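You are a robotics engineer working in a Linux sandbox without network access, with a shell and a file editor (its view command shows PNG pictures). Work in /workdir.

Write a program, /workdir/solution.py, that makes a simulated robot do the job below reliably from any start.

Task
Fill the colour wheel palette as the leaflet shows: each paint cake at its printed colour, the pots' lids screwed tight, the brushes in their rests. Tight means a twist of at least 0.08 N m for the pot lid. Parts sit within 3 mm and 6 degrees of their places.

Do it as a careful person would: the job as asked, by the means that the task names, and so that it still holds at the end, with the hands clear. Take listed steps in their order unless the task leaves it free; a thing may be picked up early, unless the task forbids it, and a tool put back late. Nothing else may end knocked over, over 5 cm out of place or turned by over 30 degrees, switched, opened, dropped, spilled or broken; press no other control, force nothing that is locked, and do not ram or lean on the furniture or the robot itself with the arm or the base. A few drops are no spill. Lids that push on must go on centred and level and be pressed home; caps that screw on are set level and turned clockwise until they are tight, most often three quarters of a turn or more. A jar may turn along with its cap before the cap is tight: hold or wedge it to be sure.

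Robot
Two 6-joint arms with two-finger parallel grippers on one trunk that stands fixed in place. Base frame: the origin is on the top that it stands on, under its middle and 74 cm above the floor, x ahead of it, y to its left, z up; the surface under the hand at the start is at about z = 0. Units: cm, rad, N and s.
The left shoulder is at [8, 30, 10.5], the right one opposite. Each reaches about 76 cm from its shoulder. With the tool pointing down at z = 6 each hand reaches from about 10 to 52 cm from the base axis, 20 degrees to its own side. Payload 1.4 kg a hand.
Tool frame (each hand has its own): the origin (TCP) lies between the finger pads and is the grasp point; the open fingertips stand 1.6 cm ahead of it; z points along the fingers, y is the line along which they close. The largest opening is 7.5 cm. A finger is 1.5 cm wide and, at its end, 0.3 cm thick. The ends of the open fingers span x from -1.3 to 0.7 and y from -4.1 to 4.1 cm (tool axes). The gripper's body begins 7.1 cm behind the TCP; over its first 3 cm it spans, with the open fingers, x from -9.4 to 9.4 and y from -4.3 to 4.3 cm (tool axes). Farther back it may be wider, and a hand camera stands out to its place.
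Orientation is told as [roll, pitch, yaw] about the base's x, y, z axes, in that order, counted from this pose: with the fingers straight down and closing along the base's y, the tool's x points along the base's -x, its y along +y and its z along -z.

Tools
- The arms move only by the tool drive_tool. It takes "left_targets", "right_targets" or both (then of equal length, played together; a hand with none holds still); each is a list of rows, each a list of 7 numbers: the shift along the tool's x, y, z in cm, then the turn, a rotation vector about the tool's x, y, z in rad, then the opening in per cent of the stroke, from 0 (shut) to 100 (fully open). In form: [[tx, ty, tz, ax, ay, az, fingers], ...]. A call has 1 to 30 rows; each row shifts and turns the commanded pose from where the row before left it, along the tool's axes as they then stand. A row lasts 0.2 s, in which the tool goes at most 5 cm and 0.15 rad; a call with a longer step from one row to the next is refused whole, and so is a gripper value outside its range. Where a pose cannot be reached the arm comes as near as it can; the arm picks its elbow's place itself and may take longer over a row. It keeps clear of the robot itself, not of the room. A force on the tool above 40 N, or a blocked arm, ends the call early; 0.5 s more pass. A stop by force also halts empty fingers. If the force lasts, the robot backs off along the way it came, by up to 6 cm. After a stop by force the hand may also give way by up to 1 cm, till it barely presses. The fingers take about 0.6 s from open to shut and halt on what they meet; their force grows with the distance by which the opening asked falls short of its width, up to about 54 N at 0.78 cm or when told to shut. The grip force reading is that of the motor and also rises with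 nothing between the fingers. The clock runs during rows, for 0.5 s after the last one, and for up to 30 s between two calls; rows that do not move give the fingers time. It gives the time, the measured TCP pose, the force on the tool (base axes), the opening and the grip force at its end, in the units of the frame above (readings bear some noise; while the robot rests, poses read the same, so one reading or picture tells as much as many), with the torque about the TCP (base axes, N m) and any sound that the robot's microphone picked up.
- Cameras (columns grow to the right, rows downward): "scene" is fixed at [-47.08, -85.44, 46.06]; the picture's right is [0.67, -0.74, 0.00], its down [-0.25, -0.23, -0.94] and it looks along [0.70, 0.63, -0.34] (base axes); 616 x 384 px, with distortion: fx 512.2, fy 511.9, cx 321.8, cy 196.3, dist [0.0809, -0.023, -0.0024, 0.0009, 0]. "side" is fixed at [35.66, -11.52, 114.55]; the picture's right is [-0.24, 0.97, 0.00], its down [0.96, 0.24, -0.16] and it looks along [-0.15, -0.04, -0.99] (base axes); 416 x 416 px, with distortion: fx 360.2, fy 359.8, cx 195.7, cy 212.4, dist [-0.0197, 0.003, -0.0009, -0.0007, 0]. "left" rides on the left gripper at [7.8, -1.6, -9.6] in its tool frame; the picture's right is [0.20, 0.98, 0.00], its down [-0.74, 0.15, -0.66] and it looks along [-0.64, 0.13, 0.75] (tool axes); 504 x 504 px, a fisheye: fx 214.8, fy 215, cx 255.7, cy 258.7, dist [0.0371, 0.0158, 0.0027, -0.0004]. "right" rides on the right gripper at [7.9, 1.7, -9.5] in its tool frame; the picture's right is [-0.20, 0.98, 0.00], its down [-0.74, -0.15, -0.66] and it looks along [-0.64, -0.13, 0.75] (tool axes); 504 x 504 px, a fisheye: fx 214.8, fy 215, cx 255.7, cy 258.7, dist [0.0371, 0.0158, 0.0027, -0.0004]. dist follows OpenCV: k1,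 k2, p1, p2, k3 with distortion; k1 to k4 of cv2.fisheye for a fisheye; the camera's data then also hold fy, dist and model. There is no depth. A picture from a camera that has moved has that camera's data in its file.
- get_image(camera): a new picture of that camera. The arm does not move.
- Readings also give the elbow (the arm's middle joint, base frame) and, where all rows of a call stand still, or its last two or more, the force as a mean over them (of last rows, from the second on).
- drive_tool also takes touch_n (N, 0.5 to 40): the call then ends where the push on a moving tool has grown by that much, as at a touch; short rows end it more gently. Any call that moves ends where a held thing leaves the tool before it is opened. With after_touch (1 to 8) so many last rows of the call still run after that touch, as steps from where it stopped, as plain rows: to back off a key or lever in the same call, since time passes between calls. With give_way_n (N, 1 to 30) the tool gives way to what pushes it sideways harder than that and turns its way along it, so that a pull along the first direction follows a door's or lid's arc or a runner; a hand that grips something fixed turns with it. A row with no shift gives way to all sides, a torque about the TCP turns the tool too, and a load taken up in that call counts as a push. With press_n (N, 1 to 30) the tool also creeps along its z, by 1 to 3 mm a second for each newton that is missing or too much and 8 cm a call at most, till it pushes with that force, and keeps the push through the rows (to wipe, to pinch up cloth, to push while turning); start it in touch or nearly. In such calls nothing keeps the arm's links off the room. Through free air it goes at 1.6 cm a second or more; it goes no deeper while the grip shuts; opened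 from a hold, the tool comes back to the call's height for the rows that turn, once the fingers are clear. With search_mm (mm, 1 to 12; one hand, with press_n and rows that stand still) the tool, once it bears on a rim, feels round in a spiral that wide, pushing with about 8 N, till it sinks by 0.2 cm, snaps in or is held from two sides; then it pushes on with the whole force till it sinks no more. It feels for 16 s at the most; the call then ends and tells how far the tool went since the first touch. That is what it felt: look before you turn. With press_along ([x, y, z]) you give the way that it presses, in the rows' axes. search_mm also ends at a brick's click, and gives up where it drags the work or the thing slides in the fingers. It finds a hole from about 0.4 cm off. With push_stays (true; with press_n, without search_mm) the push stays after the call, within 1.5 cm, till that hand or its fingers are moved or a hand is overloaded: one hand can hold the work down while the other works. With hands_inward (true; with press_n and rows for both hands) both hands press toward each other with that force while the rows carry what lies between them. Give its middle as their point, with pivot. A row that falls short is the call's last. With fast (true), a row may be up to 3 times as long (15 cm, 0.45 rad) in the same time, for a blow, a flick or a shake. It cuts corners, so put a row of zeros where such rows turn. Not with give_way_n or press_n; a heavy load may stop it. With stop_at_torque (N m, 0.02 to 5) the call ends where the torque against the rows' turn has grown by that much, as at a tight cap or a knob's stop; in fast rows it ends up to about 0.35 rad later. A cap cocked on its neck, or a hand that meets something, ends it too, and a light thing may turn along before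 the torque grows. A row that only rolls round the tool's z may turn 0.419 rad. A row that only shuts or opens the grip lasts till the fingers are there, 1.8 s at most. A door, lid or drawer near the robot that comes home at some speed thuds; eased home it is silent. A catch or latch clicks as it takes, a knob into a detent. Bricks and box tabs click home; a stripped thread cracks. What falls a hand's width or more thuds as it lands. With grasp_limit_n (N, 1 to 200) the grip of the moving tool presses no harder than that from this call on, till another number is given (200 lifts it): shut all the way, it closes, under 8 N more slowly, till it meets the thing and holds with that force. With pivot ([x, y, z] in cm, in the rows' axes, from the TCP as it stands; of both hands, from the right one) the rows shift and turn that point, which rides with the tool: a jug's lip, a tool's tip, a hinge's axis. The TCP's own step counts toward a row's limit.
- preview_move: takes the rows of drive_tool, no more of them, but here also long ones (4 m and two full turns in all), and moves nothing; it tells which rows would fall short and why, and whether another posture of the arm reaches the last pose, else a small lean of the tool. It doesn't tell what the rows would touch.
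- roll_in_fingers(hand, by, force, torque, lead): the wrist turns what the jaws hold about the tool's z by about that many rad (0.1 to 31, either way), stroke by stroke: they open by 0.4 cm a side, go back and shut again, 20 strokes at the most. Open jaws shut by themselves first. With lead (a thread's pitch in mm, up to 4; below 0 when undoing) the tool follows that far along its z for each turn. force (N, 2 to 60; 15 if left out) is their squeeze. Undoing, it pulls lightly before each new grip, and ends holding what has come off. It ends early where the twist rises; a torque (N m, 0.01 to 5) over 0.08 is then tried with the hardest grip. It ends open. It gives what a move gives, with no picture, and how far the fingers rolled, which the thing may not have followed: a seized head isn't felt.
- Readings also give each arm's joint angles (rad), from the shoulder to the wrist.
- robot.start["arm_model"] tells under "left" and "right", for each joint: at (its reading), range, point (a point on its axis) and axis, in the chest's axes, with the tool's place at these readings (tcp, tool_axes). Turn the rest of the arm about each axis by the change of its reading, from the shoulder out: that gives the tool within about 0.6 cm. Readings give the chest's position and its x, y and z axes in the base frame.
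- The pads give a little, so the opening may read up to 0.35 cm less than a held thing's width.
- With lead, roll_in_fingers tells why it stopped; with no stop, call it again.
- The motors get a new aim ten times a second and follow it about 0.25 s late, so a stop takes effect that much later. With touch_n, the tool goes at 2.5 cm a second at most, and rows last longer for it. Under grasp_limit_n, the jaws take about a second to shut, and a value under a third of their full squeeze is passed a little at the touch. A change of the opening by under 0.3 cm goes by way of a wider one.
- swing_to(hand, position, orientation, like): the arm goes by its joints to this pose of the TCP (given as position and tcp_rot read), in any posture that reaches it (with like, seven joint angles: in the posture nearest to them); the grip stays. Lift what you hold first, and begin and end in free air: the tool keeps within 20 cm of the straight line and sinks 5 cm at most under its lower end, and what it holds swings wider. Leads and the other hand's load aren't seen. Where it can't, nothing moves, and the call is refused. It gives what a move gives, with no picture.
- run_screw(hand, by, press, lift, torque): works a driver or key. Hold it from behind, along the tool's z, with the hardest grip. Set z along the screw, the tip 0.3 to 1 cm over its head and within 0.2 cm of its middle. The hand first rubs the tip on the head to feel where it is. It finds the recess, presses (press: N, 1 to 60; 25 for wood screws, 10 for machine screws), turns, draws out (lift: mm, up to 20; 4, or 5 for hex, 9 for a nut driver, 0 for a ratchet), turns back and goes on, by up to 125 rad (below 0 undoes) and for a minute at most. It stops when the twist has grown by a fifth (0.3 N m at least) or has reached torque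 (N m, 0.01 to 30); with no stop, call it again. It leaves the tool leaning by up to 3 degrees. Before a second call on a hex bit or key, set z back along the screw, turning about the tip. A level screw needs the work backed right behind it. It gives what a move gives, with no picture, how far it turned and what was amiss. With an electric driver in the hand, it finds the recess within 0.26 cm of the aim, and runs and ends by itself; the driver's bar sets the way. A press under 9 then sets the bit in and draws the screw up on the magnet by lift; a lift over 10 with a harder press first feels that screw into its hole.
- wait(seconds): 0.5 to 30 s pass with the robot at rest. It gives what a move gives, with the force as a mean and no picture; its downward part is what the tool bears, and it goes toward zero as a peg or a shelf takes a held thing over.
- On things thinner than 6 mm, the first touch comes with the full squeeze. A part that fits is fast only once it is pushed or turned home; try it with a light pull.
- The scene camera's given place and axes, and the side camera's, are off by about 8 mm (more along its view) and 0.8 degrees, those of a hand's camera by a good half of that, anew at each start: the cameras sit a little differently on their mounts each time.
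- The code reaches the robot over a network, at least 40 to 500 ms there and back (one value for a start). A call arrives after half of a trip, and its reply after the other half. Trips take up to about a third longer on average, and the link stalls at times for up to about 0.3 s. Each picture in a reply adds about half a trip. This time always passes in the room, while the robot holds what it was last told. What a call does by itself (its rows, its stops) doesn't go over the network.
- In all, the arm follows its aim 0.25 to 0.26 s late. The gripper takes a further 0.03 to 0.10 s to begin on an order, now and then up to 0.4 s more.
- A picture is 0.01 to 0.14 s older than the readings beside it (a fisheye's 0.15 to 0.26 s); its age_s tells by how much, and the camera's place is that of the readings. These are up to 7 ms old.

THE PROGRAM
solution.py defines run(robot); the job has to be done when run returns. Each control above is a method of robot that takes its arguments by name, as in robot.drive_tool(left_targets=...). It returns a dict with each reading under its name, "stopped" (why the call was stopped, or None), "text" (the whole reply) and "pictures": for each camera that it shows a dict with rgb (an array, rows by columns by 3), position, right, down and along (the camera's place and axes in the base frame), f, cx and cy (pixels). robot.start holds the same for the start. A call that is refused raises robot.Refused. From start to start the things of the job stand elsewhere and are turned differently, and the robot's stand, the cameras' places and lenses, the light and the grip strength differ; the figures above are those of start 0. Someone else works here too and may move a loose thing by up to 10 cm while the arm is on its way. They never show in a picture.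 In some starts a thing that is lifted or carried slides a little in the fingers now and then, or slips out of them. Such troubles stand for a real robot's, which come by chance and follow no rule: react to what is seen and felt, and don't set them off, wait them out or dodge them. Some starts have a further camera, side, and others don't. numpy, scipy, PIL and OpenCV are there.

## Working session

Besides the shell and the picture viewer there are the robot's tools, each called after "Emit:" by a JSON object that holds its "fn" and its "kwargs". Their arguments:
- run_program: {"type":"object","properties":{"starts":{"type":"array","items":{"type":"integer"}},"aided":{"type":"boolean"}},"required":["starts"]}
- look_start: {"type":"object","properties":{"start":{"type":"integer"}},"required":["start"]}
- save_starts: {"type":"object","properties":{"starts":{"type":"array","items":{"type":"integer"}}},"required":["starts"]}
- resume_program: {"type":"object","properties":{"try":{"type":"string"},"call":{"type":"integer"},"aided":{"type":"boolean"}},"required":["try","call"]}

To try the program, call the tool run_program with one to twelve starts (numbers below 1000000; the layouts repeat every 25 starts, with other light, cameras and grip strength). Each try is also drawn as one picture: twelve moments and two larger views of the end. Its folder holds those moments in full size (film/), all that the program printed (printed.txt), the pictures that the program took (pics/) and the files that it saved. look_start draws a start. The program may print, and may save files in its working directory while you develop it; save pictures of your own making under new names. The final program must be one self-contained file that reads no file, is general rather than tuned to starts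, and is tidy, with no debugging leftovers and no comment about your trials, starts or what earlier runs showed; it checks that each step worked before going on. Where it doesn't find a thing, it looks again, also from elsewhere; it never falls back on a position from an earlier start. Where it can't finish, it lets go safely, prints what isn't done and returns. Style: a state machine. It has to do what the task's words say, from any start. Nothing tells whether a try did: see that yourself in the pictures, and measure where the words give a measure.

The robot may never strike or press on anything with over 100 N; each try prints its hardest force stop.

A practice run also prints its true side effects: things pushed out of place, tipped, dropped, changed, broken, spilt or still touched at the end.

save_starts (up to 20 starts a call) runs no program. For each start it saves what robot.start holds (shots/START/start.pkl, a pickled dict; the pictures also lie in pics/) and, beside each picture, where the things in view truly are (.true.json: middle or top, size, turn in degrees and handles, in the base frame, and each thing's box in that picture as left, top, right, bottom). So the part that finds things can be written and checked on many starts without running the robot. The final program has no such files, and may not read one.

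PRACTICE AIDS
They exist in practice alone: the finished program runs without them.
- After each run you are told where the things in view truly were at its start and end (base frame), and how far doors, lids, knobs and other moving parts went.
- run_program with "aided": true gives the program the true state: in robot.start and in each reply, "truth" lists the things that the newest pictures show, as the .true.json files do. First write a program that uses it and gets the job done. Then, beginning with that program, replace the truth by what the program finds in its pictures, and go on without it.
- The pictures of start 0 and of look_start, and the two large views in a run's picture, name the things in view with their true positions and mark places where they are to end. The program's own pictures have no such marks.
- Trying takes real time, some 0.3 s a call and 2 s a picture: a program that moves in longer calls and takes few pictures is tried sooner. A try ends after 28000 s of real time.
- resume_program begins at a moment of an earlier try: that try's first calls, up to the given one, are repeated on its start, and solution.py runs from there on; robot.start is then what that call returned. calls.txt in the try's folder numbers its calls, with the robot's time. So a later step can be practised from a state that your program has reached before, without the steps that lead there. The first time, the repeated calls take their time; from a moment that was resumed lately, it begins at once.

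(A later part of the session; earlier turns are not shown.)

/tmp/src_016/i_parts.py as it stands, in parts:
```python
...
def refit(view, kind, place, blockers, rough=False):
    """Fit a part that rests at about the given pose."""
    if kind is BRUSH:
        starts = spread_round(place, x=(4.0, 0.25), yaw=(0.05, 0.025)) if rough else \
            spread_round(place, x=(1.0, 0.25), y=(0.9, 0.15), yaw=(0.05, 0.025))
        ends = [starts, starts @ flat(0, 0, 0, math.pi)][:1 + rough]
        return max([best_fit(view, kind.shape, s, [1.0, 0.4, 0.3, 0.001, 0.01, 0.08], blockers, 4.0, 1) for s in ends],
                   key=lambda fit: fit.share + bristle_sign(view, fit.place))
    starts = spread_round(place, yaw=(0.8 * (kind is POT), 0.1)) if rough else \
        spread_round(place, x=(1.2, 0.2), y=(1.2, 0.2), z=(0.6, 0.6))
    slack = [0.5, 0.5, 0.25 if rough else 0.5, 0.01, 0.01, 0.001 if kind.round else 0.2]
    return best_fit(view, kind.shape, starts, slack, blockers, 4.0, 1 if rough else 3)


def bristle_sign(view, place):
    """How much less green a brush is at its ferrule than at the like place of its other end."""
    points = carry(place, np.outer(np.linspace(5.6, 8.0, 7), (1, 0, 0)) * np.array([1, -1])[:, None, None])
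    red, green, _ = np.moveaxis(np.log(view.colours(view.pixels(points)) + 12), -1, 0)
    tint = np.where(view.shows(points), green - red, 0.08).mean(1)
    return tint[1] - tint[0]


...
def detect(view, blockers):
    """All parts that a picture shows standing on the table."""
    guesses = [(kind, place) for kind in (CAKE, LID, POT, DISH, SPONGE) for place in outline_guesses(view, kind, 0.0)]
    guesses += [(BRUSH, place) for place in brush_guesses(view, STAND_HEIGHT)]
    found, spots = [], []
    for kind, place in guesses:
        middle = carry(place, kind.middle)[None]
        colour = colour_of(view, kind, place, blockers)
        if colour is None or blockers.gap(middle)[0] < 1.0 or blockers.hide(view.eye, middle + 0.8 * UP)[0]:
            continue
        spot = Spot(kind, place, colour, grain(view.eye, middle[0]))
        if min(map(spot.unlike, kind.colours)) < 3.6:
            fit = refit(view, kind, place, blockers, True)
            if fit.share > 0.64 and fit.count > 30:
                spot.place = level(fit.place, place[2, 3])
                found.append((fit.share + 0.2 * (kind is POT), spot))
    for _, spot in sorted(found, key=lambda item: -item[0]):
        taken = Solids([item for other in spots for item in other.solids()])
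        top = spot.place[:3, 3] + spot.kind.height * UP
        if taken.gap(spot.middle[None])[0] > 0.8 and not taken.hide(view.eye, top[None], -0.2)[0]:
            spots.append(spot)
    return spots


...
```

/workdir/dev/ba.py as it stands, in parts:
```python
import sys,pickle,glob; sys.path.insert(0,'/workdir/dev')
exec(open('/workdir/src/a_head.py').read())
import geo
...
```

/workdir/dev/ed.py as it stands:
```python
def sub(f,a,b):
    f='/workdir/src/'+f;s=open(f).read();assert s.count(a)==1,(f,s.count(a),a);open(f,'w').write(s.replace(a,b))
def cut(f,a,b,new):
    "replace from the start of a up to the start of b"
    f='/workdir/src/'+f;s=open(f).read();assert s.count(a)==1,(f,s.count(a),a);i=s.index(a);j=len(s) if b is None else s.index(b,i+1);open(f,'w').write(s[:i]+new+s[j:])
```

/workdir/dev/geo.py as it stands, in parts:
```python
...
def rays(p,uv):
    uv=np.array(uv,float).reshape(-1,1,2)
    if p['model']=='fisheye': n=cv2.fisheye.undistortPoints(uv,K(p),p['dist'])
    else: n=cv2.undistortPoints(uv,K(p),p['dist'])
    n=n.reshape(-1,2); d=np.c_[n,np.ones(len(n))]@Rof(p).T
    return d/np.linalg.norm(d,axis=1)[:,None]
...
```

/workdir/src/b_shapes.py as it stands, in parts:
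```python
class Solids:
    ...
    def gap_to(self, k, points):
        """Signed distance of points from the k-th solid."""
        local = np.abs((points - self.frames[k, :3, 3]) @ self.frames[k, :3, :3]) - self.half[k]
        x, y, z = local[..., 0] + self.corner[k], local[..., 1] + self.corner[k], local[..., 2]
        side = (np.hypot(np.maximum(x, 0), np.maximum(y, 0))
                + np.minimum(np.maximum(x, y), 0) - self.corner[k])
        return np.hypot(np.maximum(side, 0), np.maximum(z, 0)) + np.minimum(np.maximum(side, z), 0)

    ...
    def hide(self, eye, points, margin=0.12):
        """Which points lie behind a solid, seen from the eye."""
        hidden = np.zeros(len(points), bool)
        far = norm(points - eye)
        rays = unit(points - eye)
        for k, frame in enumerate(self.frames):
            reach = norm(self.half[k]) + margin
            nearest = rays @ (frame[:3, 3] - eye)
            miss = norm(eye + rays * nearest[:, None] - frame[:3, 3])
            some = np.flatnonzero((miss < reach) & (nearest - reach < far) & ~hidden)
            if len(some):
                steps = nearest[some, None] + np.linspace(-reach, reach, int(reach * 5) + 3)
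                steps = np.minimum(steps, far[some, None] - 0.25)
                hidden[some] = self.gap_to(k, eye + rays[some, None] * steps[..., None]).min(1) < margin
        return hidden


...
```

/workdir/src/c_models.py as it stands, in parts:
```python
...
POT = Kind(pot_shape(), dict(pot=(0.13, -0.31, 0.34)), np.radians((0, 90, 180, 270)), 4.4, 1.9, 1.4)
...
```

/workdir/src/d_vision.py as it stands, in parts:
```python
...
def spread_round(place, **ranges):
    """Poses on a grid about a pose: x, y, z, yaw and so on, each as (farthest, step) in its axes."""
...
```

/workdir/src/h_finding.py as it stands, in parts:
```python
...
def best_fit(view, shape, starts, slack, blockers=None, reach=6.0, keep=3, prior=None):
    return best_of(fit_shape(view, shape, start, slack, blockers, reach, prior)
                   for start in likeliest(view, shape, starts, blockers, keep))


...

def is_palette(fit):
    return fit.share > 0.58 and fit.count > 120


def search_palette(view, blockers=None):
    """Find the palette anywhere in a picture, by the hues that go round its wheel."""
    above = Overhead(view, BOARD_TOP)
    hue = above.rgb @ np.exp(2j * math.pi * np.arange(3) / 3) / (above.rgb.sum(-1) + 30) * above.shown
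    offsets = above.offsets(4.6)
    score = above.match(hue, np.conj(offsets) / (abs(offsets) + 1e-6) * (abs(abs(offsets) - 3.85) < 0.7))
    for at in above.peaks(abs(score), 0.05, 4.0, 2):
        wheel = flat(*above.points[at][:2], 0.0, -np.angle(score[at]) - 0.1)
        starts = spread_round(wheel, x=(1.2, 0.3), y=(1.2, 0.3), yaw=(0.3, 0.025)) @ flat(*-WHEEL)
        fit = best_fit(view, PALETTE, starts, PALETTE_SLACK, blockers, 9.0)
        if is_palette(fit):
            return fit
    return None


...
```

View /workdir/v/a.png

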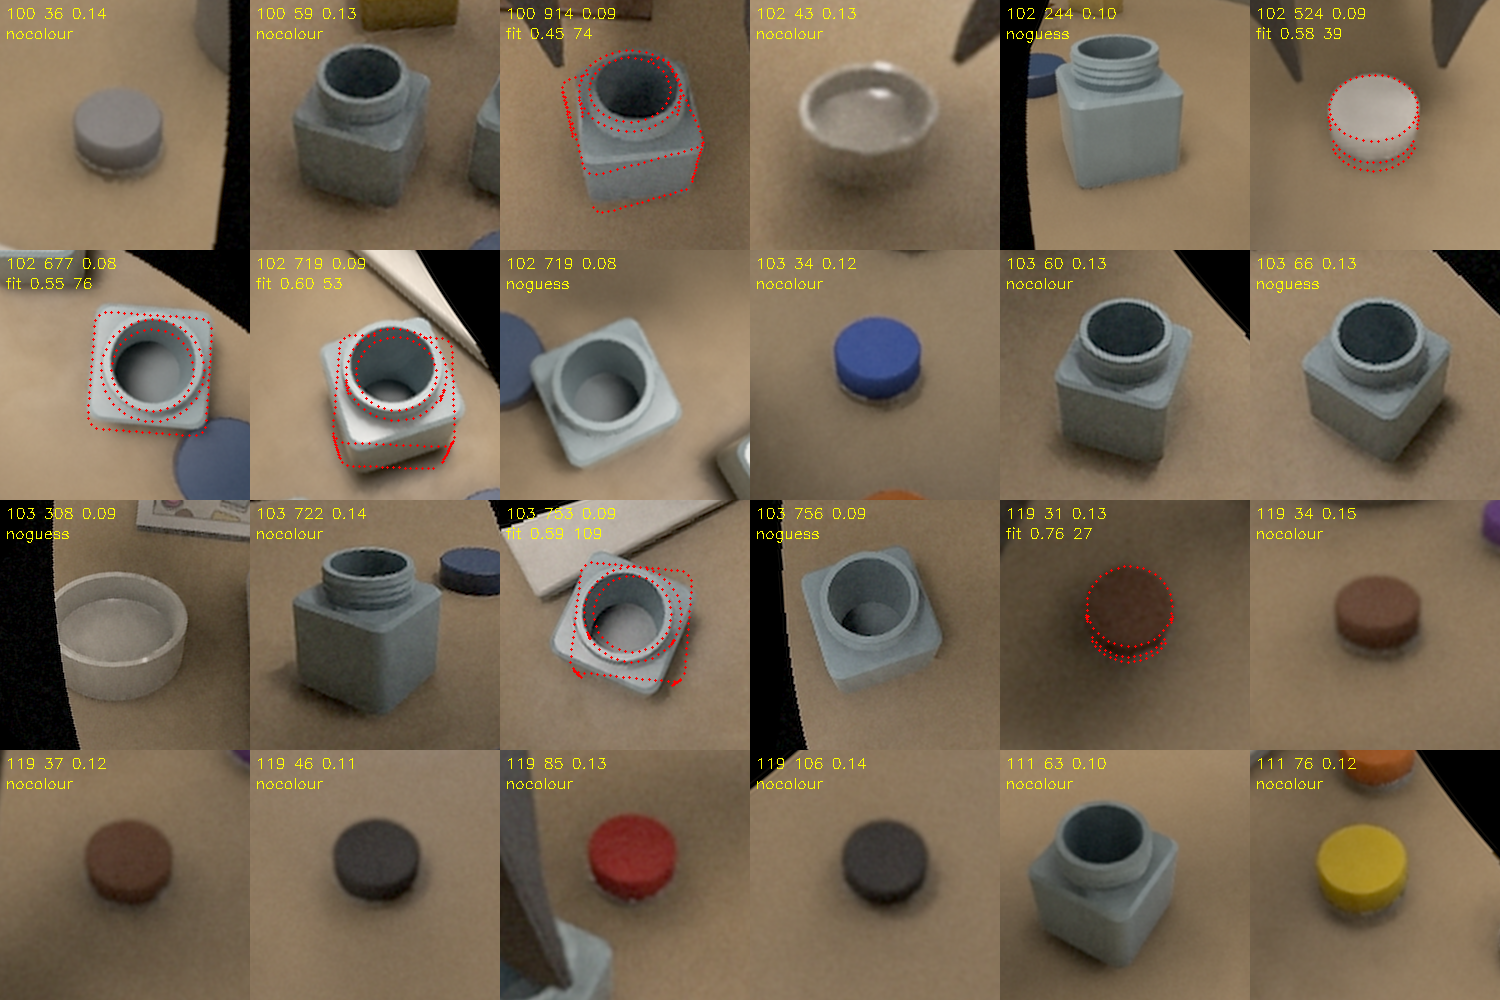

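```bash
cd /workdir/dev && python - <<'E'
from ed import *
cut('a_head.py','''            some = np.flatnonzero((miss < reach)''','''        return hidden''','''            first, last = np.maximum(nearest - reach, 0), np.minimum(nearest + reach, far - 0.25)
            some = np.flatnonzero((miss < reach) & (first < last) & ~hidden)
            if len(some):
                steps = np.linspace(first[some], last[some], min(int(reach * 5) + 3, 60)).T
                hidden[some] = self.gap_to(k, eye + rays[some, None] * steps[..., None]).min(1) < margin
''')
cut('h_finding.py','def is_palette','def search_palette','''def is_palette(fit):
    return fit.share > 0.55 and fit.count > 60


''')
cut('i_parts.py','''    starts = spread_round(place, yaw=(0.8''','def bristle_sign','''    if rough:
        starts = spread_round(place, x=(0.6, 0.3), y=(0.6, 0.3), yaw=(0.8, 0.1)) if kind is POT else place[None]
    else:
        starts = spread_round(place, x=(1.2, 0.2), y=(1.2, 0.2), z=(0.6, 0.6))
    slack = [0.5, 0.5, 0.3 if rough else 0.5, 0.01, 0.01, 0.001 if kind.round else 0.2]
    return best_fit(view, kind.shape, starts, slack, blockers, 4.0, 2 if rough else 3)


''')
sub('i_parts.py','if fit.share > 0.64 and fit.count > 30:','if fit.share > 0.62 and fit.count > 24:')
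E
time OMP_NUM_THREADS=1 python t12.py 016_start100 016_start102 016_start103 016_start119 016_start111 016_start108; python t13.py
```

```text
pink 5/6 8/8 3/5 1/2 | red 7/7 4/5 2/4 0/2 | orange 7/8 9/11 5/6 1/1 | yellow 4/4 5/8 4/6 3/3 | green 4/5 7/8 0/0 0/0 | teal 7/7 5/5 2/4 0/0 | blue 6/7 10/11 3/5 1/3 | purple 7/8 8/9 4/10 1/3 | grey 10/10 3/6 1/3 0/3 | brown 8/8 10/14 6/9 1/1 | black 4/5 3/8 3/6 7/8 | white 14/16 16/16 16/17 9/11 | mixing 10/11 3/8 7/10 7/8 | water 11/22 5/12 9/14 2/2 | 
false [('102', 677, 'black', np.float64(0.09)), ('102', 719, 'black', np.float64(0.09)), ('103', 753, 'black', np.float64(0.1)), ('108', 106, 'grey', np.float64(0.08))]
Counter({'lid': 49, 'brush': 47, 'sponge': 18})
Counter({'blocked': 32, 'nocolour': 18, 'fit': 9, 'noguess': 5})Traceback (most recent call last):
  File "<stdin>", line 2, in <module>
  File "/workdir/dev/ed.py", line 5, in cut
    f='/workdir/src/'+f;s=open(f).read();assert s.count(a)==1,(f,s.count(a),a);i=s.index(a);j=len(s) if b is None else s.index(b,i+1);open(f,'w').write(s[:i]+new+s[j:])
                                                ^^^^^^^^^^^^^
AssertionError: ('/workdir/src/a_head.py', 0, '            some = np.flatnonzero((miss < reach)')

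real	3m36.959s
user	7m4.716s
sys	0m1.353s
```

View /workdir/v/a.png

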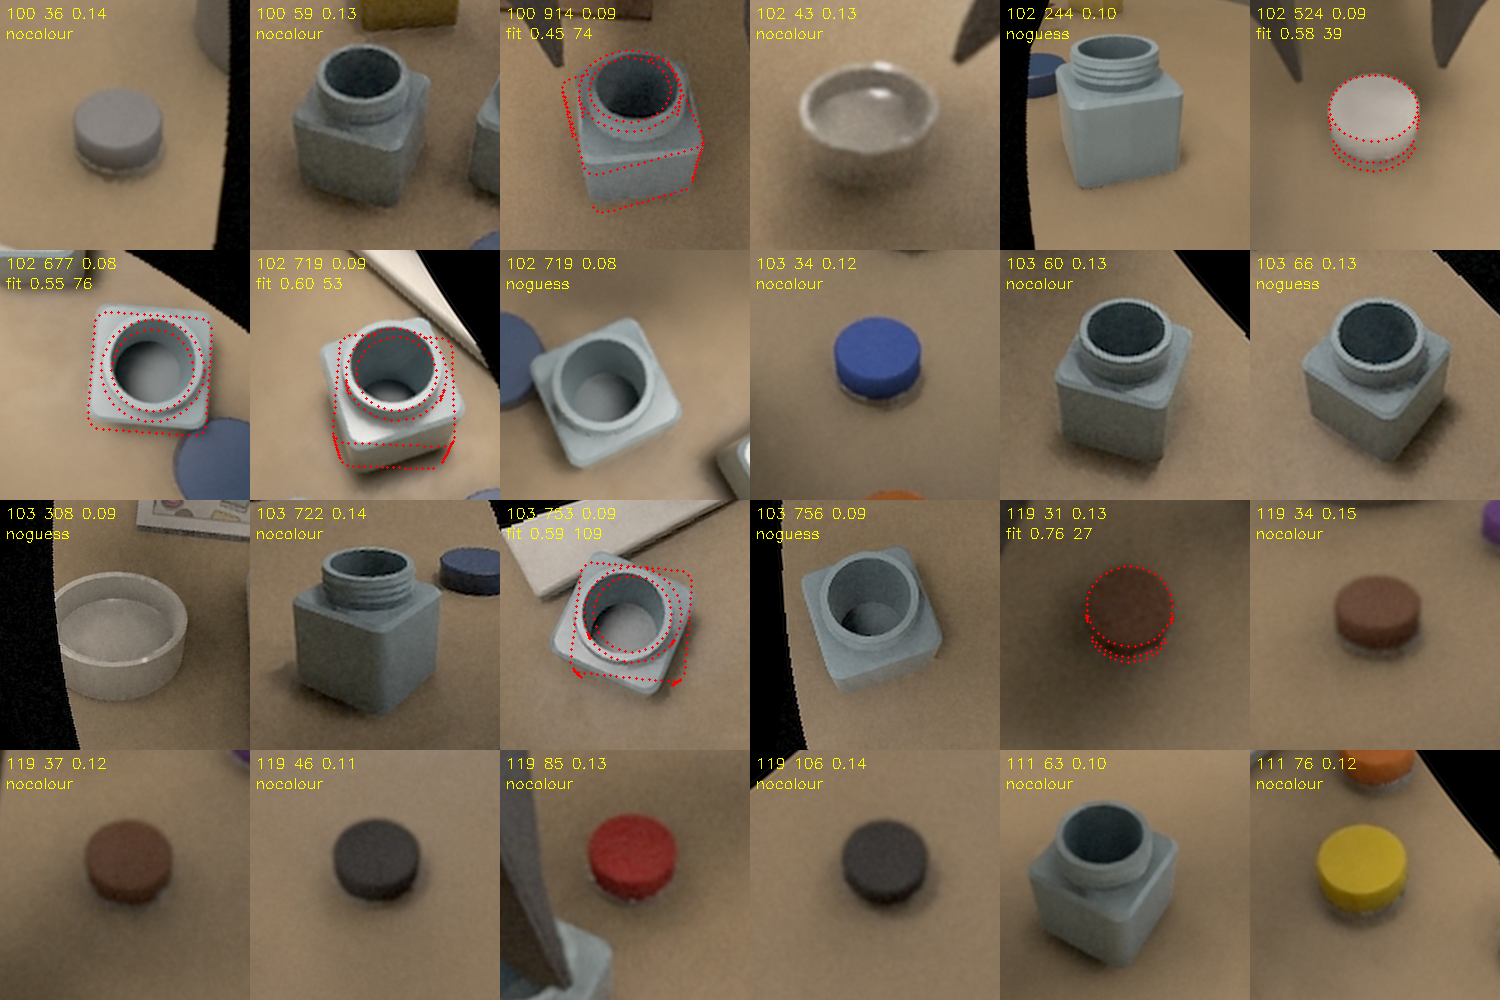

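```bash
cd /workdir/dev && python - <<'E' && (time OMP_NUM_THREADS=1 python t12.py 016_start100 016_start102 016_start103 016_start119 016_start111 016_start108; python t13.py)
from ed import *
cut('b_shapes.py','''            some = np.flatnonzero((miss < reach)''','''        return hidden''','''            first, last = np.maximum(nearest - reach, 0), np.minimum(nearest + reach, far - 0.25)
            some = np.flatnonzero((miss < reach) & (first < last) & ~hidden)
            if len(some):
                steps = np.linspace(first[some], last[some], min(int(reach * 5) + 3, 60)).T
                hidden[some] = self.gap_to(k, eye + rays[some, None] * steps[..., None]).min(1) < margin
''')
cut('h_finding.py','def is_palette','def search_palette','''def is_palette(fit):
    return fit.share > 0.55 and fit.count > 60


''')
cut('i_parts.py','''    starts = spread_round(place, yaw=(0.8''','def bristle_sign','''    if rough:
        starts = spread_round(place, x=(0.6, 0.3), y=(0.6, 0.3), yaw=(0.8, 0.1)) if kind is POT else place[None]
    else:
        starts = spread_round(place, x=(1.2, 0.2), y=(1.2, 0.2), z=(0.6, 0.6))
    slack = [0.5, 0.5, 0.3 if rough else 0.5, 0.01, 0.01, 0.001 if kind.round else 0.2]
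    return best_fit(view, kind.shape, starts, slack, blockers, 4.0, 2 if rough else 3)


''')
sub('i_parts.py','if fit.share > 0.64 and fit.count > 30:','if fit.share > 0.62 and fit.count > 24:')
E
```

```text
pink 6/6 8/8 5/5 2/2 | red 7/7 5/5 4/4 2/2 | orange 8/8 11/11 6/6 1/1 | yellow 4/4 8/8 6/6 3/3 | green 5/5 8/8 0/0 0/0 | teal 7/7 5/5 4/4 0/0 | blue 7/7 11/11 3/5 2/3 | purple 8/8 9/9 10/10 2/3 | grey 10/10 6/6 3/3 2/3 | brown 8/8 14/14 9/9 1/1 | black 5/5 8/8 6/6 7/8 | white 15/16 16/16 17/17 10/11 | mixing 10/11 6/8 8/10 7/8 | water 17/22 11/12 12/14 2/2 | 
false [('102', 40, 'brown', np.float64(0.14)), ('102', 677, 'black', np.float64(0.09)), ('102', 719, 'black', np.float64(0.09)), ('103', 743, 'black', np.float64(0.2)), ('103', 747, 'grey', np.float64(0.07)), ('119', 51, 'black', np.float64(0.11)), ('111', 56, 'brown', np.float64(0.1)), ('108', 72, 'black', np.float64(0.12)), ('108', 106, 'grey', np.float64(0.08))]
Counter({'lid': 60, 'brush': 56, 'sponge': 26})
Counter({'fit': 6, 'noguess': 4})
real	3m22.972s
user	6m37.217s
sys	0m1.229s
```

```bash
cd /workdir/dev && grep -n "!!" ../runs/016_start105/trace.txt | sed 's/  */ /g' | cut -c1-110 | head -48
```

```text
71:136 323 !! Setback('it does not sit in its place')
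88:150 344 !! Setback('the palette is not to be made out')
94:154 349 !! Setback('the palette is not to be made out')
100:158 355 !! Setback('the palette is not to be made out')
123:183 393 !! Setback('it does not sit in its place')
131:191 407 !! Setback('the fingers did not get hold of it')
147:205 427 !! Setback('the palette is not to be made out')
153:209 432 !! Setback('the palette is not to be made out')
159:213 437 !! Setback('the palette is not to be made out')
185:240 479 !! Setback('it does not sit in its place')
205:256 502 !! Setback('the palette is not to be made out')
211:260 507 !! Setback('the palette is not to be made out')
217:264 513 !! Setback('the palette is not to be made out')
223:268 519 !! Setback('the palette is not to be made out')
257:308 579 !! Setback('it did not go into its place')
271:319 590 !! Setback('it did not go into its place')
282:328 600 !! Setback('it did not go into its place')
293:336 609 !! Setback('it did not go into its place')
366:419 726 !! Setback('it does not sit in its place')
391:442 756 !! Setback('it does not sit in its place')
437:492 827 !! Setback('it does not sit in its place')
445:502 855 !! Setback('the fingers did not get hold of it')
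466:522 883 !! Setback('it did not go into its place')
549:611 1013 !! Setback('it does not sit in its place')
566:626 1035 !! Setback('the palette is not to be made out')
572:630 1039 !! Setback('the palette is not to be made out')
578:634 1045 !! Setback('the palette is not to be made out')
607:666 1092 !! Setback('it does not sit in its place')
624:679 1112 !! Setback('the palette is not to be made out')
630:683 1117 !! Setback('the palette is not to be made out')
636:687 1122 !! Setback('the palette is not to be made out')
642:691 1128 !! Setback('the palette is not to be made out')
671:720 1172 !! Setback('it does not sit in its place')
688:733 1191 !! Setback('the palette is not to be made out')
694:737 1196 !! Setback('the palette is not to be made out')
700:741 1201 !! Setback('the palette is not to be made out')
706:745 1206 !! Setback('the palette is not to be made out')
729:775 1258 !! Setback('it did not go into its place')
746:790 1274 !! Setback('it did not go into its place')
763:809 1296 !! Setback('it did not go into its place')
777:823 1312 !! Setback('it did not go into its place')
803:854 1359 !! Setback('it does not sit in its place')
820:868 1381 !! Setback('the palette is not to be made out')
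826:872 1386 !! Setback('the palette is not to be made out')
832:876 1392 !! Setback('the palette is not to be made out')
838:880 1397 !! Setback('the palette is not to be made out')
861:905 1436 !! Setback('it does not sit in its place')
878:918 1456 !! Setback('the palette is not to be made out')
```

```bash
cd /workdir && wc -l src/* && cat build.sh && cat src/m_job.py
```

```text
  100 src/a_head.py
  162 src/b_shapes.py
  166 src/c_models.py
  186 src/d_vision.py
  143 src/e_kinematics.py
  161 src/f_paths.py
  201 src/g_arm.py
  102 src/h_finding.py
  157 src/i_parts.py
   72 src/j_scene.py
  123 src/k_plans.py
  485 src/m_job.py
 2058 total
#!/bin/sh
cd /workdir; cat src/[a-z]_*.py > solution.py
[ "$1" = dev ] && cat dev/hooks.py >> solution.py
python -c "import ast;ast.parse(open('/workdir/solution.py').read())"; wc -l solution.py


# ------------------------------------------------------------------ the job

GRIP_FORCE, LID_FORCE = 38.0, 28.0
TIGHT_TWIST, THREAD_TURN, THREAD_DEPTH = 0.25, 3 * math.pi, 0.45
MOST_SETBACKS, MOST_TROUBLES, MOST_STEPS, MOST_LOOKS = 14, 90, 1200, 24


class Job:
    """A state machine: each state does one step, checks it and gives the next state."""

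    def __init__(self, robot):
        self.robot = robot
        self.arms = {side: Arm(robot, side) for side in SIDES}
        self.outlooks = {side: outlooks(side) for side in SIDES}
        self.scene = Scene()
        self.arm = self.arms["right"]
        self.views, self.sightings, self.moves = [], [], []
        self.part = self.spot = self.move = self.palette = self.points = self.unseen = self.stage = None
        self.looks = self.troubles = self.steps = 0

    def run(self):
        state = self.find_palette
        while state is not None and self.troubles < MOST_TROUBLES + 10:
            self.steps += 1
            try:
                state = state()
            except (Setback, self.robot.Refused) as trouble:
                print("%s: %s" % (self.part.name if self.part else "looking round", trouble))
                self.troubles += 1 if self.part else 6
                if self.part:
                    self.part.setbacks += 1
                state = self.recover
        undone = [part.name for part in self.scene.parts if not part.seated]
        print("not done: " + ", ".join(undone) if undone else "the palette is filled")

    def worn_out(self):
        return self.troubles >= MOST_TROUBLES or self.steps >= MOST_STEPS

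    # -- helpers

    def other(self, arm):
        return next(other for other in self.arms.values() if other is not arm)

    def obstacles(self, arm, without=None, more=()):
        """What the arm has to keep clear of; an arm that is not at work is taken as parked."""
        other = self.other(arm)
        joints = other.joints if arm is self.arm else self.parking(other)
        return Solids(self.scene.furniture() + KEEP_OUTS + self.scene.things(without)
                      + other.body().solids(joints) + list(more))

    def parking(self, arm):
        outward = -SIDES[arm.side]
        postures = np.array([solve_joints(pose(about(2, swing) @ (17.0, 0, 14.0), about(2, swing) @ TOOL_DOWN))
                             for swing in outward * np.array([1.0, 0.7, 0.4, 0.1, -0.2, -0.5])])
        gaps = arm.body().clearance(postures, Solids(self.scene.furniture()[len(FIXTURES):]))
        return postures[np.argmax(np.minimum(gaps, 1.5))]

    def use(self, arm):
        """Put an arm to work, with the other one parked."""
        if arm is not self.arm:
            self.go(self.parking(self.arm))
            self.arm = arm

    def go(self, joints):
        self.arm.travel(joints, self.obstacles(self.arm))

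    def look_from(self, arm, joints):
        self.use(arm)
        arm.open_to(FULL_OPENING)
        self.go(joints)
        return arm.look()

    def clear_outlooks(self, arm):
        joints = self.outlooks[arm.side]
        return joints[Body(arm.linkage, FULL_OPENING).clearance(joints, self.obstacles(arm, more=[LOW_THINGS])) > 1.8]

    def arm_solids(self):
        other = self.other(self.arm)
        return other.body().solids(other.joints) + self.arm.body().solids(self.arm.joints)[:len(Body.UPPER)]

    def observe(self, view):
        """Note the loose parts in a picture, and which bits of the table it shows well."""
        self.scene.observe(view, self.arm_solids())
        hiding = Solids(self.scene.furniture() + self.arm_solids())
        shown = view.shows(self.points, 0.8) & ~hiding.hide(view.eye, self.points)
        self.unseen[shown] *= np.interp(grain(view.eye, self.points[shown]), (0.1, 0.15, 0.2), (0.02, 0.1, 1.0))

    def see_palette(self, view, load=()):
        """The palette's pose as this very picture shows it."""
        def blockers(place):
            return Solids(self.scene.seated(palette=place) + self.scene.furniture()[:len(FIXTURES)] + list(load))

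        fit = follow_palette(view, self.scene.palette, blockers(self.scene.palette))
        if fit is None:
            raise Setback("the palette is not to be made out")
        if norm(between(self.scene.palette, fit.place)[:3]) > 0.5:
            fit = fit_shape(view, PALETTE, fit.place, PALETTE_SLACK, blockers(fit.place), 3.0)
        self.scene.palette = level(fit.place, 0.0)
        return fit.place

    # -- states: getting to know the table

    def find_palette(self):
        self.stage = self.find_palette
        for radius, pitch in ((24.0, 0.2), (19.0, 0.05), (25.0, 0.45)):
            for swing in (0.5, 0.15, 0.85, -0.3):
                tool = pose(about(2, swing) @ (radius, 0, 15.0), about(2, swing) @ about(1, -pitch) @ TOOL_DOWN)
                self.views.append(self.look_from(self.arm, solve_joints(tool)))
                fit = search_palette(self.views[-1])
                if fit is not None:
                    self.scene.palette = level(fit.place, 0.0)
                    return self.calibrate
        raise Setback("the palette is nowhere to be seen")

    def calibrate(self):
        """Learn one arm's errors from pictures of the palette in several postures."""
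        self.stage = self.calibrate
        arm = self.arms["left" if self.sightings else "right"]
        joints = self.clear_outlooks(arm)
        points = carry(self.scene.palette, PALETTE.lines[::12, 0])
        seen = (sharpness(arm.linkage, joints, points) < 0.2).mean(1)
        joints = joints[np.argsort(-seen)[:min(150, max(30, (seen > 0.6).sum()))]]
        tried, fits = [], []
        while len(fits) < 5:
            if len(tried) > 14:
                raise Setback("the %s camera does not make out the palette" % arm.side)
            apart = norm((joints[:, None] - np.array(tried or [arm.joints])) * (1, 1, 1, 1, 1, 0.4)).min(1)
            tried.append(joints[np.argmax(apart * bool(tried) - 0.25 * abs(joints - arm.joints).max(1))])
            self.views.append(self.look_from(arm, tried[-1]))
            fit = follow_palette(self.views[-1], self.scene.palette)
            if fit is not None:
                fits.append((self.views[-1], fit.place))
        self.sightings += [Sighting(view, place) for view, place in fits]
        arm.linkage.lens = find_lens([view for view, _ in fits], arm.linkage.lens)
        linkages = {side: arm.linkage for side, arm in self.arms.items()}
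        _, self.scene.palette = explain(linkages, self.sightings, self.scene.palette, self.moves)
        for view in self.views:
            view.aim(linkages[view.side])
        return self.find_leaflet if arm.side == "right" else self.take_stock

    def find_leaflet(self):
        """Find the leaflet, which the arms must not touch."""
        self.stage = self.find_leaflet
        for farthest in (4.0, 14.0, 14.0, 14.0):
            self.scene.leaflet = search_leaflet(self.views, self.scene.palette, farthest)
            if self.scene.leaflet is not None:
                break
            joints = self.clear_outlooks(self.arm)
            points = carry(behind_palette(self.scene.palette) @ flat(0, 5.0), LEAFLET.lines[::6, 0]) * (1, 1, 0.3)
            seen = (sharpness(self.arm.linkage, joints, points) < 0.35).mean(1)
            fresh = np.min([norm(joints - view.joints) for view in self.views], 0) > 0.5
            self.views.append(self.look_from(self.arm, joints[np.argmax(seen * fresh)]))
        return self.calibrate

    def take_stock(self):
        self.stage = self.choose_part
        self.points = self.scene.table_points()
        self.unseen = np.exp(-(norm(self.points - self.scene.palette[:3, 3]) / 40.0) ** 2)
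        self.unseen[carry(inv(self.scene.wall()), self.points)[:, 1] < -84] *= 0.02
        for view in self.views:
            self.observe(view)
        return self.choose_part

    def search(self):
        """Take one more look at the table, where least has been seen of it."""
        self.looks += 1
        choices = []
        for arm in self.arms.values():
            joints = self.clear_outlooks(arm)
            seen = np.interp(sharpness(arm.linkage, joints, self.points), (0.1, 0.15, 0.18), (1.0, 0.7, 0.0))
            gains = seen @ self.unseen / (3 + abs(joints - arm.joints).max(1)) * (1.0 if arm is self.arm else 0.4)
            choices.append((gains.max(), arm, joints[gains.argmax()], seen[gains.argmax()]))
        _, arm, joints, seen = max(choices, key=lambda choice: choice[0])
        self.unseen *= 1 - 0.6 * seen
        self.observe(self.look_from(arm, joints))
        return self.choose_part

    def miss_near(self, point):
        """Something is not where it was: the table round there has to be looked over again."""
        self.unseen = np.maximum(self.unseen, 3 * np.exp(-(norm(self.points - point) / 13.0) ** 2))
        self.looks = min(self.looks, 12)

    # -- states: one part after another

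    def choose_part(self):
        self.part = None
        if self.worn_out():
            return self.finish
        due = [part for part in self.scene.parts if not part.seated and part.setbacks < MOST_SETBACKS]
        found = self.scene.whereabouts()
        if any(part not in found for part in due) and self.looks < MOST_LOOKS:
            return self.search
        due = [part for part in due if part in found and (part.under is None or part.under.seated)]
        if not due:
            return self.inspect
        self.part = due[0]
        twins = [found[part] for part in found if part.name == self.part.name]
        plans = [(plan_move(self.scene, [Hand(arm, spot.kind, self.obstacles(arm, spot)) for arm in self.arms.values()],
                            self.part, spot, self.arm), spot) for spot in [s for s in twins if s.fallen] or twins]
        self.move, self.spot = min(plans, key=lambda plan: plan[0].cost)
        if self.move.cost == np.inf:
            self.part.setbacks += 4
            raise Setback("no hand can take it to its place")
        return self.reach

    def reach(self):
        """Hover over the part and see exactly where it lies."""
        arm, move, spot = self.move.arm, self.move, self.spot
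        self.use(arm)
        arm.open_to(move.width + PICK_ROOM)
        self.go(arm.linkage.joints(shifted(move.source @ move.grip, hover_for_pick(spot.kind) * UP)))
        view = arm.look()
        self.observe(view)
        turned = spot.place @ spot.kind.turns
        place = turned[norm((turned - move.source)[:, :3, :3]).sum(1).argmin()]
        if spot.fallen:
            fit = fit_fallen(view, spot.kind, spread_round(place, x=(1.2, 0.2), y=(1.2, 0.2), z=(0.6, 0.3)),
                             Solids(self.scene.things(spot)))
        else:
            fit = refit(view, spot.kind, place, Solids(self.scene.things(spot)[len(BRUSH_STAND.solids) * (spot.kind is BRUSH):]))
        if spot not in self.scene.spots or fit.share < 0.5:
            self.scene.spots = [other for other in self.scene.spots if other is not spot]
            self.miss_near(spot.middle)
            raise Setback("it is no longer where it was seen")
        found = self.scene.whereabouts()
        if all(found[part] is not spot for part in found if part.name == self.part.name):
            return self.choose_part
        spot.place = fit.place if spot.fallen else level(fit.place, spot.place[2, 3])
        if norm(between(move.source, fit.place) * (1, 1, 0, 2, 2, 5)) > 1.5:
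            return self.choose_part
        move.source = fit.place
        return self.grasp

    def grasp(self):
        arm, move, kind = self.arm, self.move, self.spot.kind
        tool = move.source @ move.grip
        above = arm.linkage.joints(shifted(tool, (hover_for_pick(kind) - 0.6) * UP))
        if arm.linkage.room(above) < 0:
            raise Setback("it is out of reach")
        arm.creep([above] + arm.line(above, (0.6 - hover_for_pick(kind)) * UP))
        arm.settle(tool @ Arm.TIPS, Arm.TIPS, 0.15)
        arm.shut(GRIP_FORCE)
        arm.kind, arm.width, arm.hold = kind, move.width, inv(move.grip)
        arm.hold[[0, 2], 3] = (inv(arm.tool) @ move.source)[[0, 2], 3]
        if not arm.holds():
            arm.kind = None
            arm.open_to(move.width + PICK_ROOM)
            arm.drive(arm.still(2))
            raise Setback("the fingers did not get hold of it")
        self.scene.spots.remove(self.spot)
        self.scene.cleared.append(self.spot.middle)
        arm.rise(hover_for_pick(kind) - 0.6)
        return self.carry

    def carry(self):
        arm, move = self.arm, self.move
        if arm.holds():
            tool = self.scene.palette @ self.part.seat @ move.turn @ inv(arm.hold) if move.final else move.goal @ move.grip
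            self.go(arm.linkage.joints(shifted(tool, hover_for_put(arm.kind) * UP)))
        if not arm.holds():
            raise Setback("it slipped out of the fingers")
        return self.align if move.final else self.set_down

    def rethink(self):
        """Choose anew how to put the part, as it now sits in the fingers; or put it aside for a better grip."""
        arm, move, part = self.arm, self.move, self.part
        hand = Hand(arm, arm.kind, self.obstacles(arm)).holding(move)
        costs = hand.seat_costs(self.scene.palette, part)[0]
        move.final = costs.min() < np.inf and part.setbacks % 5 < 4 and part.setbacks < MOST_SETBACKS and not self.worn_out()
        if move.final:
            move.grip, move.turn = inv(arm.hold), arm.kind.turns[costs.argmin()]
            return self.carry
        places = free_places(self.scene, self.spot, [arm.tool[:3, 3], arm.linkage.base[:3, 3]], 16)
        for hand in (hand, Hand(arm, arm.kind, hand.solids)):
            costs = np.array([hand.put_costs(place) + 0.1 * k for k, place in enumerate(places)])
            if costs.min() < np.inf:
                k, grip, way = np.unravel_index(costs.argmin(), costs.shape)
                move.goal, move.grip = places[k] @ arm.kind.turns[way], hand.grips[grip]
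                return self.carry
        return self.set_down

    def see_load(self, view):
        """See how the part sits in the fingers."""
        arm = self.arm
        frame = flat(0, 0, 0, self.move.way)
        slack = np.r_[abs(frame[:3, :3] @ (0.3, 0.04, 0.15)), abs(frame[:3, :3] @ (0.004, 0.06, 0.004))]
        fit = fit_shape(view, arm.kind.shape, view.tool @ arm.hold, slack, None, 5.0)
        if fit.share < 0.7:
            starts = spread_round(view.tool @ arm.hold @ frame, x=(1.2, 0.2), z=(0.9, 0.3), pitch=(0.45, 0.15))
            fit = max(fit, best_fit(view, arm.kind.shape, starts @ inv(frame), 2 * slack), key=lambda f: f.share)
        if fit.share < 0.45:
            raise Setback("it is not to be made out between the fingers")
        arm.hold = inv(view.tool) @ fit.place
        return fit.place

    def align(self):
        """Bring the part just over its place, by pictures that show both."""
        arm, kind = self.arm, self.arm.kind
        for attempt in range(8):
            view = arm.look()
            place = self.see_load(view)
            self.palette = self.see_palette(view, kind.shape.solids_at(place))
            if (abs(between(inv(self.move.grip), arm.hold)) > (0.7, 0.7, 0.45, 0.2, 0.2, 0.2)).any():
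                return self.rethink
            aside = about(2, 2.4 * self.part.misses)[:, 0] * (0.08 if self.part.misses > 1 else 0.0)
            over = shifted(self.palette @ self.part.seat @ self.move.turn, (kind.rim + 0.3) * UP + aside)
            joints = arm.linkage.joints(over @ inv(arm.hold))
            if arm.linkage.room(joints) < 0.02:
                raise Setback("its place is out of reach")
            over = shifted(over, -self.sinking(joints, 0.33)[1] * (1, 1, 0))
            off = between(over, place)
            if norm(off[:2]) > 2.0:
                return self.rethink
            miss = norm(off[:2]) + 0.6 * abs(off[5]) * kind.twist
            if miss < 0.085 + 0.01 * attempt and abs(off[2]) < 0.24 and norm(off[3:5]) < 0.05:
                return self.insert
            if abs(off[2]) > 0.4 or norm(off[3:]) > 0.06:
                arm.creep([joints])
            arm.settle(over, arm.hold, 0.06, kind.twist)
        raise Setback("it does not come to rest over its place")

    def sinking(self, joints, depth):
        """Joints for lowering the held part by the shoulder alone, and the shift that the part makes."""
        linkage, shoulder = self.arm.linkage, np.eye(6)[1]
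        rate = ((linkage.tool(joints + 0.01 * shoulder) - linkage.tool(joints)) @ self.arm.hold)[:3, 3] / 0.01
        return joints - shoulder * depth / rate[2], -rate * depth / rate[2]

    def insert(self):
        """Let the part down into its place, and feel whether it went in."""
        arm, kind = self.arm, self.arm.kind
        seat = self.palette @ self.part.seat

        def height():
            return (inv(seat) @ arm.tool @ arm.hold)[2, 3]

        for depth in (0.6, 0.9):
            arm.creep([self.sinking(arm.joints, height() - kind.rim + depth)[0]], 0.4, False)
            if height() < kind.rim - 0.4:
                break
        else:
            self.part.misses += 1
            raise Setback("it did not go into its place")
        if kind is LID:
            return self.screw
        if height() > 0.3:
            arm.creep(arm.line(arm.joints, (seat - arm.tool @ arm.hold)[:3, 3] - 0.05 * UP), 0.4, False)
        return self.release

    def let_go(self):
        arm = self.arm
        kind, arm.kind = arm.kind, None
        arm.open_to(arm.opening + PUT_ROOM + 0.15)
        arm.drive(arm.still(2))
        arm.rise(hover_for_pick(kind))

    def release(self):
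        self.let_go()
        return self.check

    def set_down(self):
        """Put the part on a free place of the table."""
        arm, kind = self.arm, self.arm.kind
        place = self.see_load(arm.look())
        goal = level(place, kind.floor)
        above = arm.linkage.joints(shifted(goal @ inv(arm.hold), 0.8 * UP))
        if arm.linkage.room(above) < 0:
            above = arm.joints
        drop = carry(arm.linkage.tool(above) @ arm.hold, kind.hull)[:, 2].min() + 0.15
        arm.creep([above] + arm.line(above, -drop * UP), 0.6, False)
        self.spot.place, self.spot.fallen = level(arm.tool @ arm.hold, kind.floor), kind is BRUSH
        self.scene.spots.append(self.spot)
        self.let_go()
        return self.choose_part

    def check(self):
        """See that the part sits in its place; one that has caught on the rim is taken up again."""
        part, view = self.part, self.arm.look()
        palette = self.see_palette(view, part.kind.shape.solids_at(self.palette @ part.seat))
        seat = palette @ part.seat @ self.move.turn
        blockers = Solids(self.scene.seated(palette=palette) + PALETTE.solids_at(palette) * (part.kind is not BRUSH))
        fit = askew = fit_seated(view, part.kind, seat, blockers)
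        if fit.share < 0.8:
            askew = fit_askew(view, part.kind, seat, blockers)
        off = between(seat, askew.place)
        self.verdict = (fit.share, fit.count, between(seat, fit.place), askew.share, off)
        apart = norm(off[3:5]) > 0.12 or norm(off[:3] * (1, 1, 0.8)) > 0.5
        if fit.share > 0.45 and not (apart and askew.share > fit.share + 0.12):
            part.seated = True
            for lid in self.scene.parts:
                if lid.under is part:
                    lid.seat[:2, 3] = (part.seat + inv(palette) @ fit.place)[:2, 3] / 2
            return self.choose_part
        if askew.share > 0.5:
            self.spot.place, self.spot.fallen = askew.place, True
            self.scene.spots.append(self.spot)
        else:
            self.miss_near(seat[:3, 3])
        raise Setback("it does not sit in its place")

    def screw(self):
        """Turn the lid clockwise till it takes a firm twist at the end of its thread."""
        self.arm.shut(LID_FORCE)
        turned = self.turn_lid(-1, 2.2 * THREAD_TURN)
        if self.arm.twist < TIGHT_TWIST:
            raise Setback("it does not take the thread")
        if turned < 0.5 * THREAD_TURN:
            self.turn_lid(1, turned + 1.0)
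            raise Setback("it jams on the thread")
        return self.release

    def turn_lid(self, way, most, step=0.1):
        """Turn the lid, stroke by stroke, till it is tight or has gone so far; gives how far it went."""
        arm, turned = self.arm, 0.0
        lid = flat(*(self.palette @ self.part.seat)[:3, 3], yaw_of(arm.tool @ arm.hold))

        def postures(steps):
            height = max(THREAD_DEPTH * (1 - turned / THREAD_TURN), 0.0) - 0.2
            return arm.linkage.joints(lid @ pose(height * UP, about(2, way * step * steps)) @ inv(arm.hold))

        def roll_to(goal, pace):
            for _ in range(4):
                here = way * wrapped(yaw_of(arm.tool @ arm.hold) - yaw_of(lid)) / step
                try:
                    return arm.drive(arm.rows_through(list(postures(np.linspace(here, goal, math.ceil(abs(goal - here) / 2) + 2)[1:])), pace))
                except Setback:
                    continue

        around = postures(np.arange(-25, 26))
        gaps = Body(arm.linkage, LID.width + 2.0).clearance(np.nan_to_num(around), self.obstacles(arm))
        free = (arm.linkage.room(around) > 0.08) & (gaps > min(0.3, gaps[25] - 0.1))
        first, last = -np.r_[free[24::-1], False].argmin(), np.r_[free[26:], False].argmin()
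        if last - first < 4:
            raise Setback("the hand has no room to turn it")
        at = 0
        while turned < most:
            if at == last:
                arm.open_to(LID.width + 2.0)
                arm.drive(arm.still(2))
                roll_to(first, 2.5)
                arm.shut(LID_FORCE)
                if not arm.holds():
                    raise Setback("it has come off the pot")
                at = first
            stride = min(6, last - at)
            at, turned = at + stride, turned + stride * step
            roll_to(at, 1.2)
            if way < 0 and arm.twist >= TIGHT_TWIST:
                break
        return turned

    def recover(self):
        arm = self.arm
        arm.rise(1.0 if arm.holds() else 2.0)
        if arm.holds():
            return self.rethink
        if arm.kind is not None:
            self.miss_near(arm.tool[:3, 3])
            arm.kind = None
        return self.finish if self.worn_out() else self.stage

    def inspect(self):
        """Look over the whole palette once more."""
        arm = self.arm
        parts = [part for part in self.scene.parts if part.seated]
        tops = carry(self.scene.palette, [part.seat[:3, 3] + part.kind.height * UP for part in parts])
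        wanted = np.ones(len(parts))
        for _ in range(3):
            joints = self.clear_outlooks(arm)
            seen = np.interp(sharpness(arm.linkage, joints, tops), (0.09, 0.15), (1.0, 0.0))
            best = np.argmax(seen @ wanted - 0.3 * abs(joints - arm.joints).max(1))
            wanted *= 1 - 0.8 * seen[best]
            self.see_palette(self.look_from(arm, joints[best]))
        return self.finish

    def finish(self):
        self.part, self.stage = None, self.finish
        self.arm.open_to(FULL_OPENING)
        self.go(self.parking(self.arm))
        return None


def run(robot):
    Job(robot).run()
```

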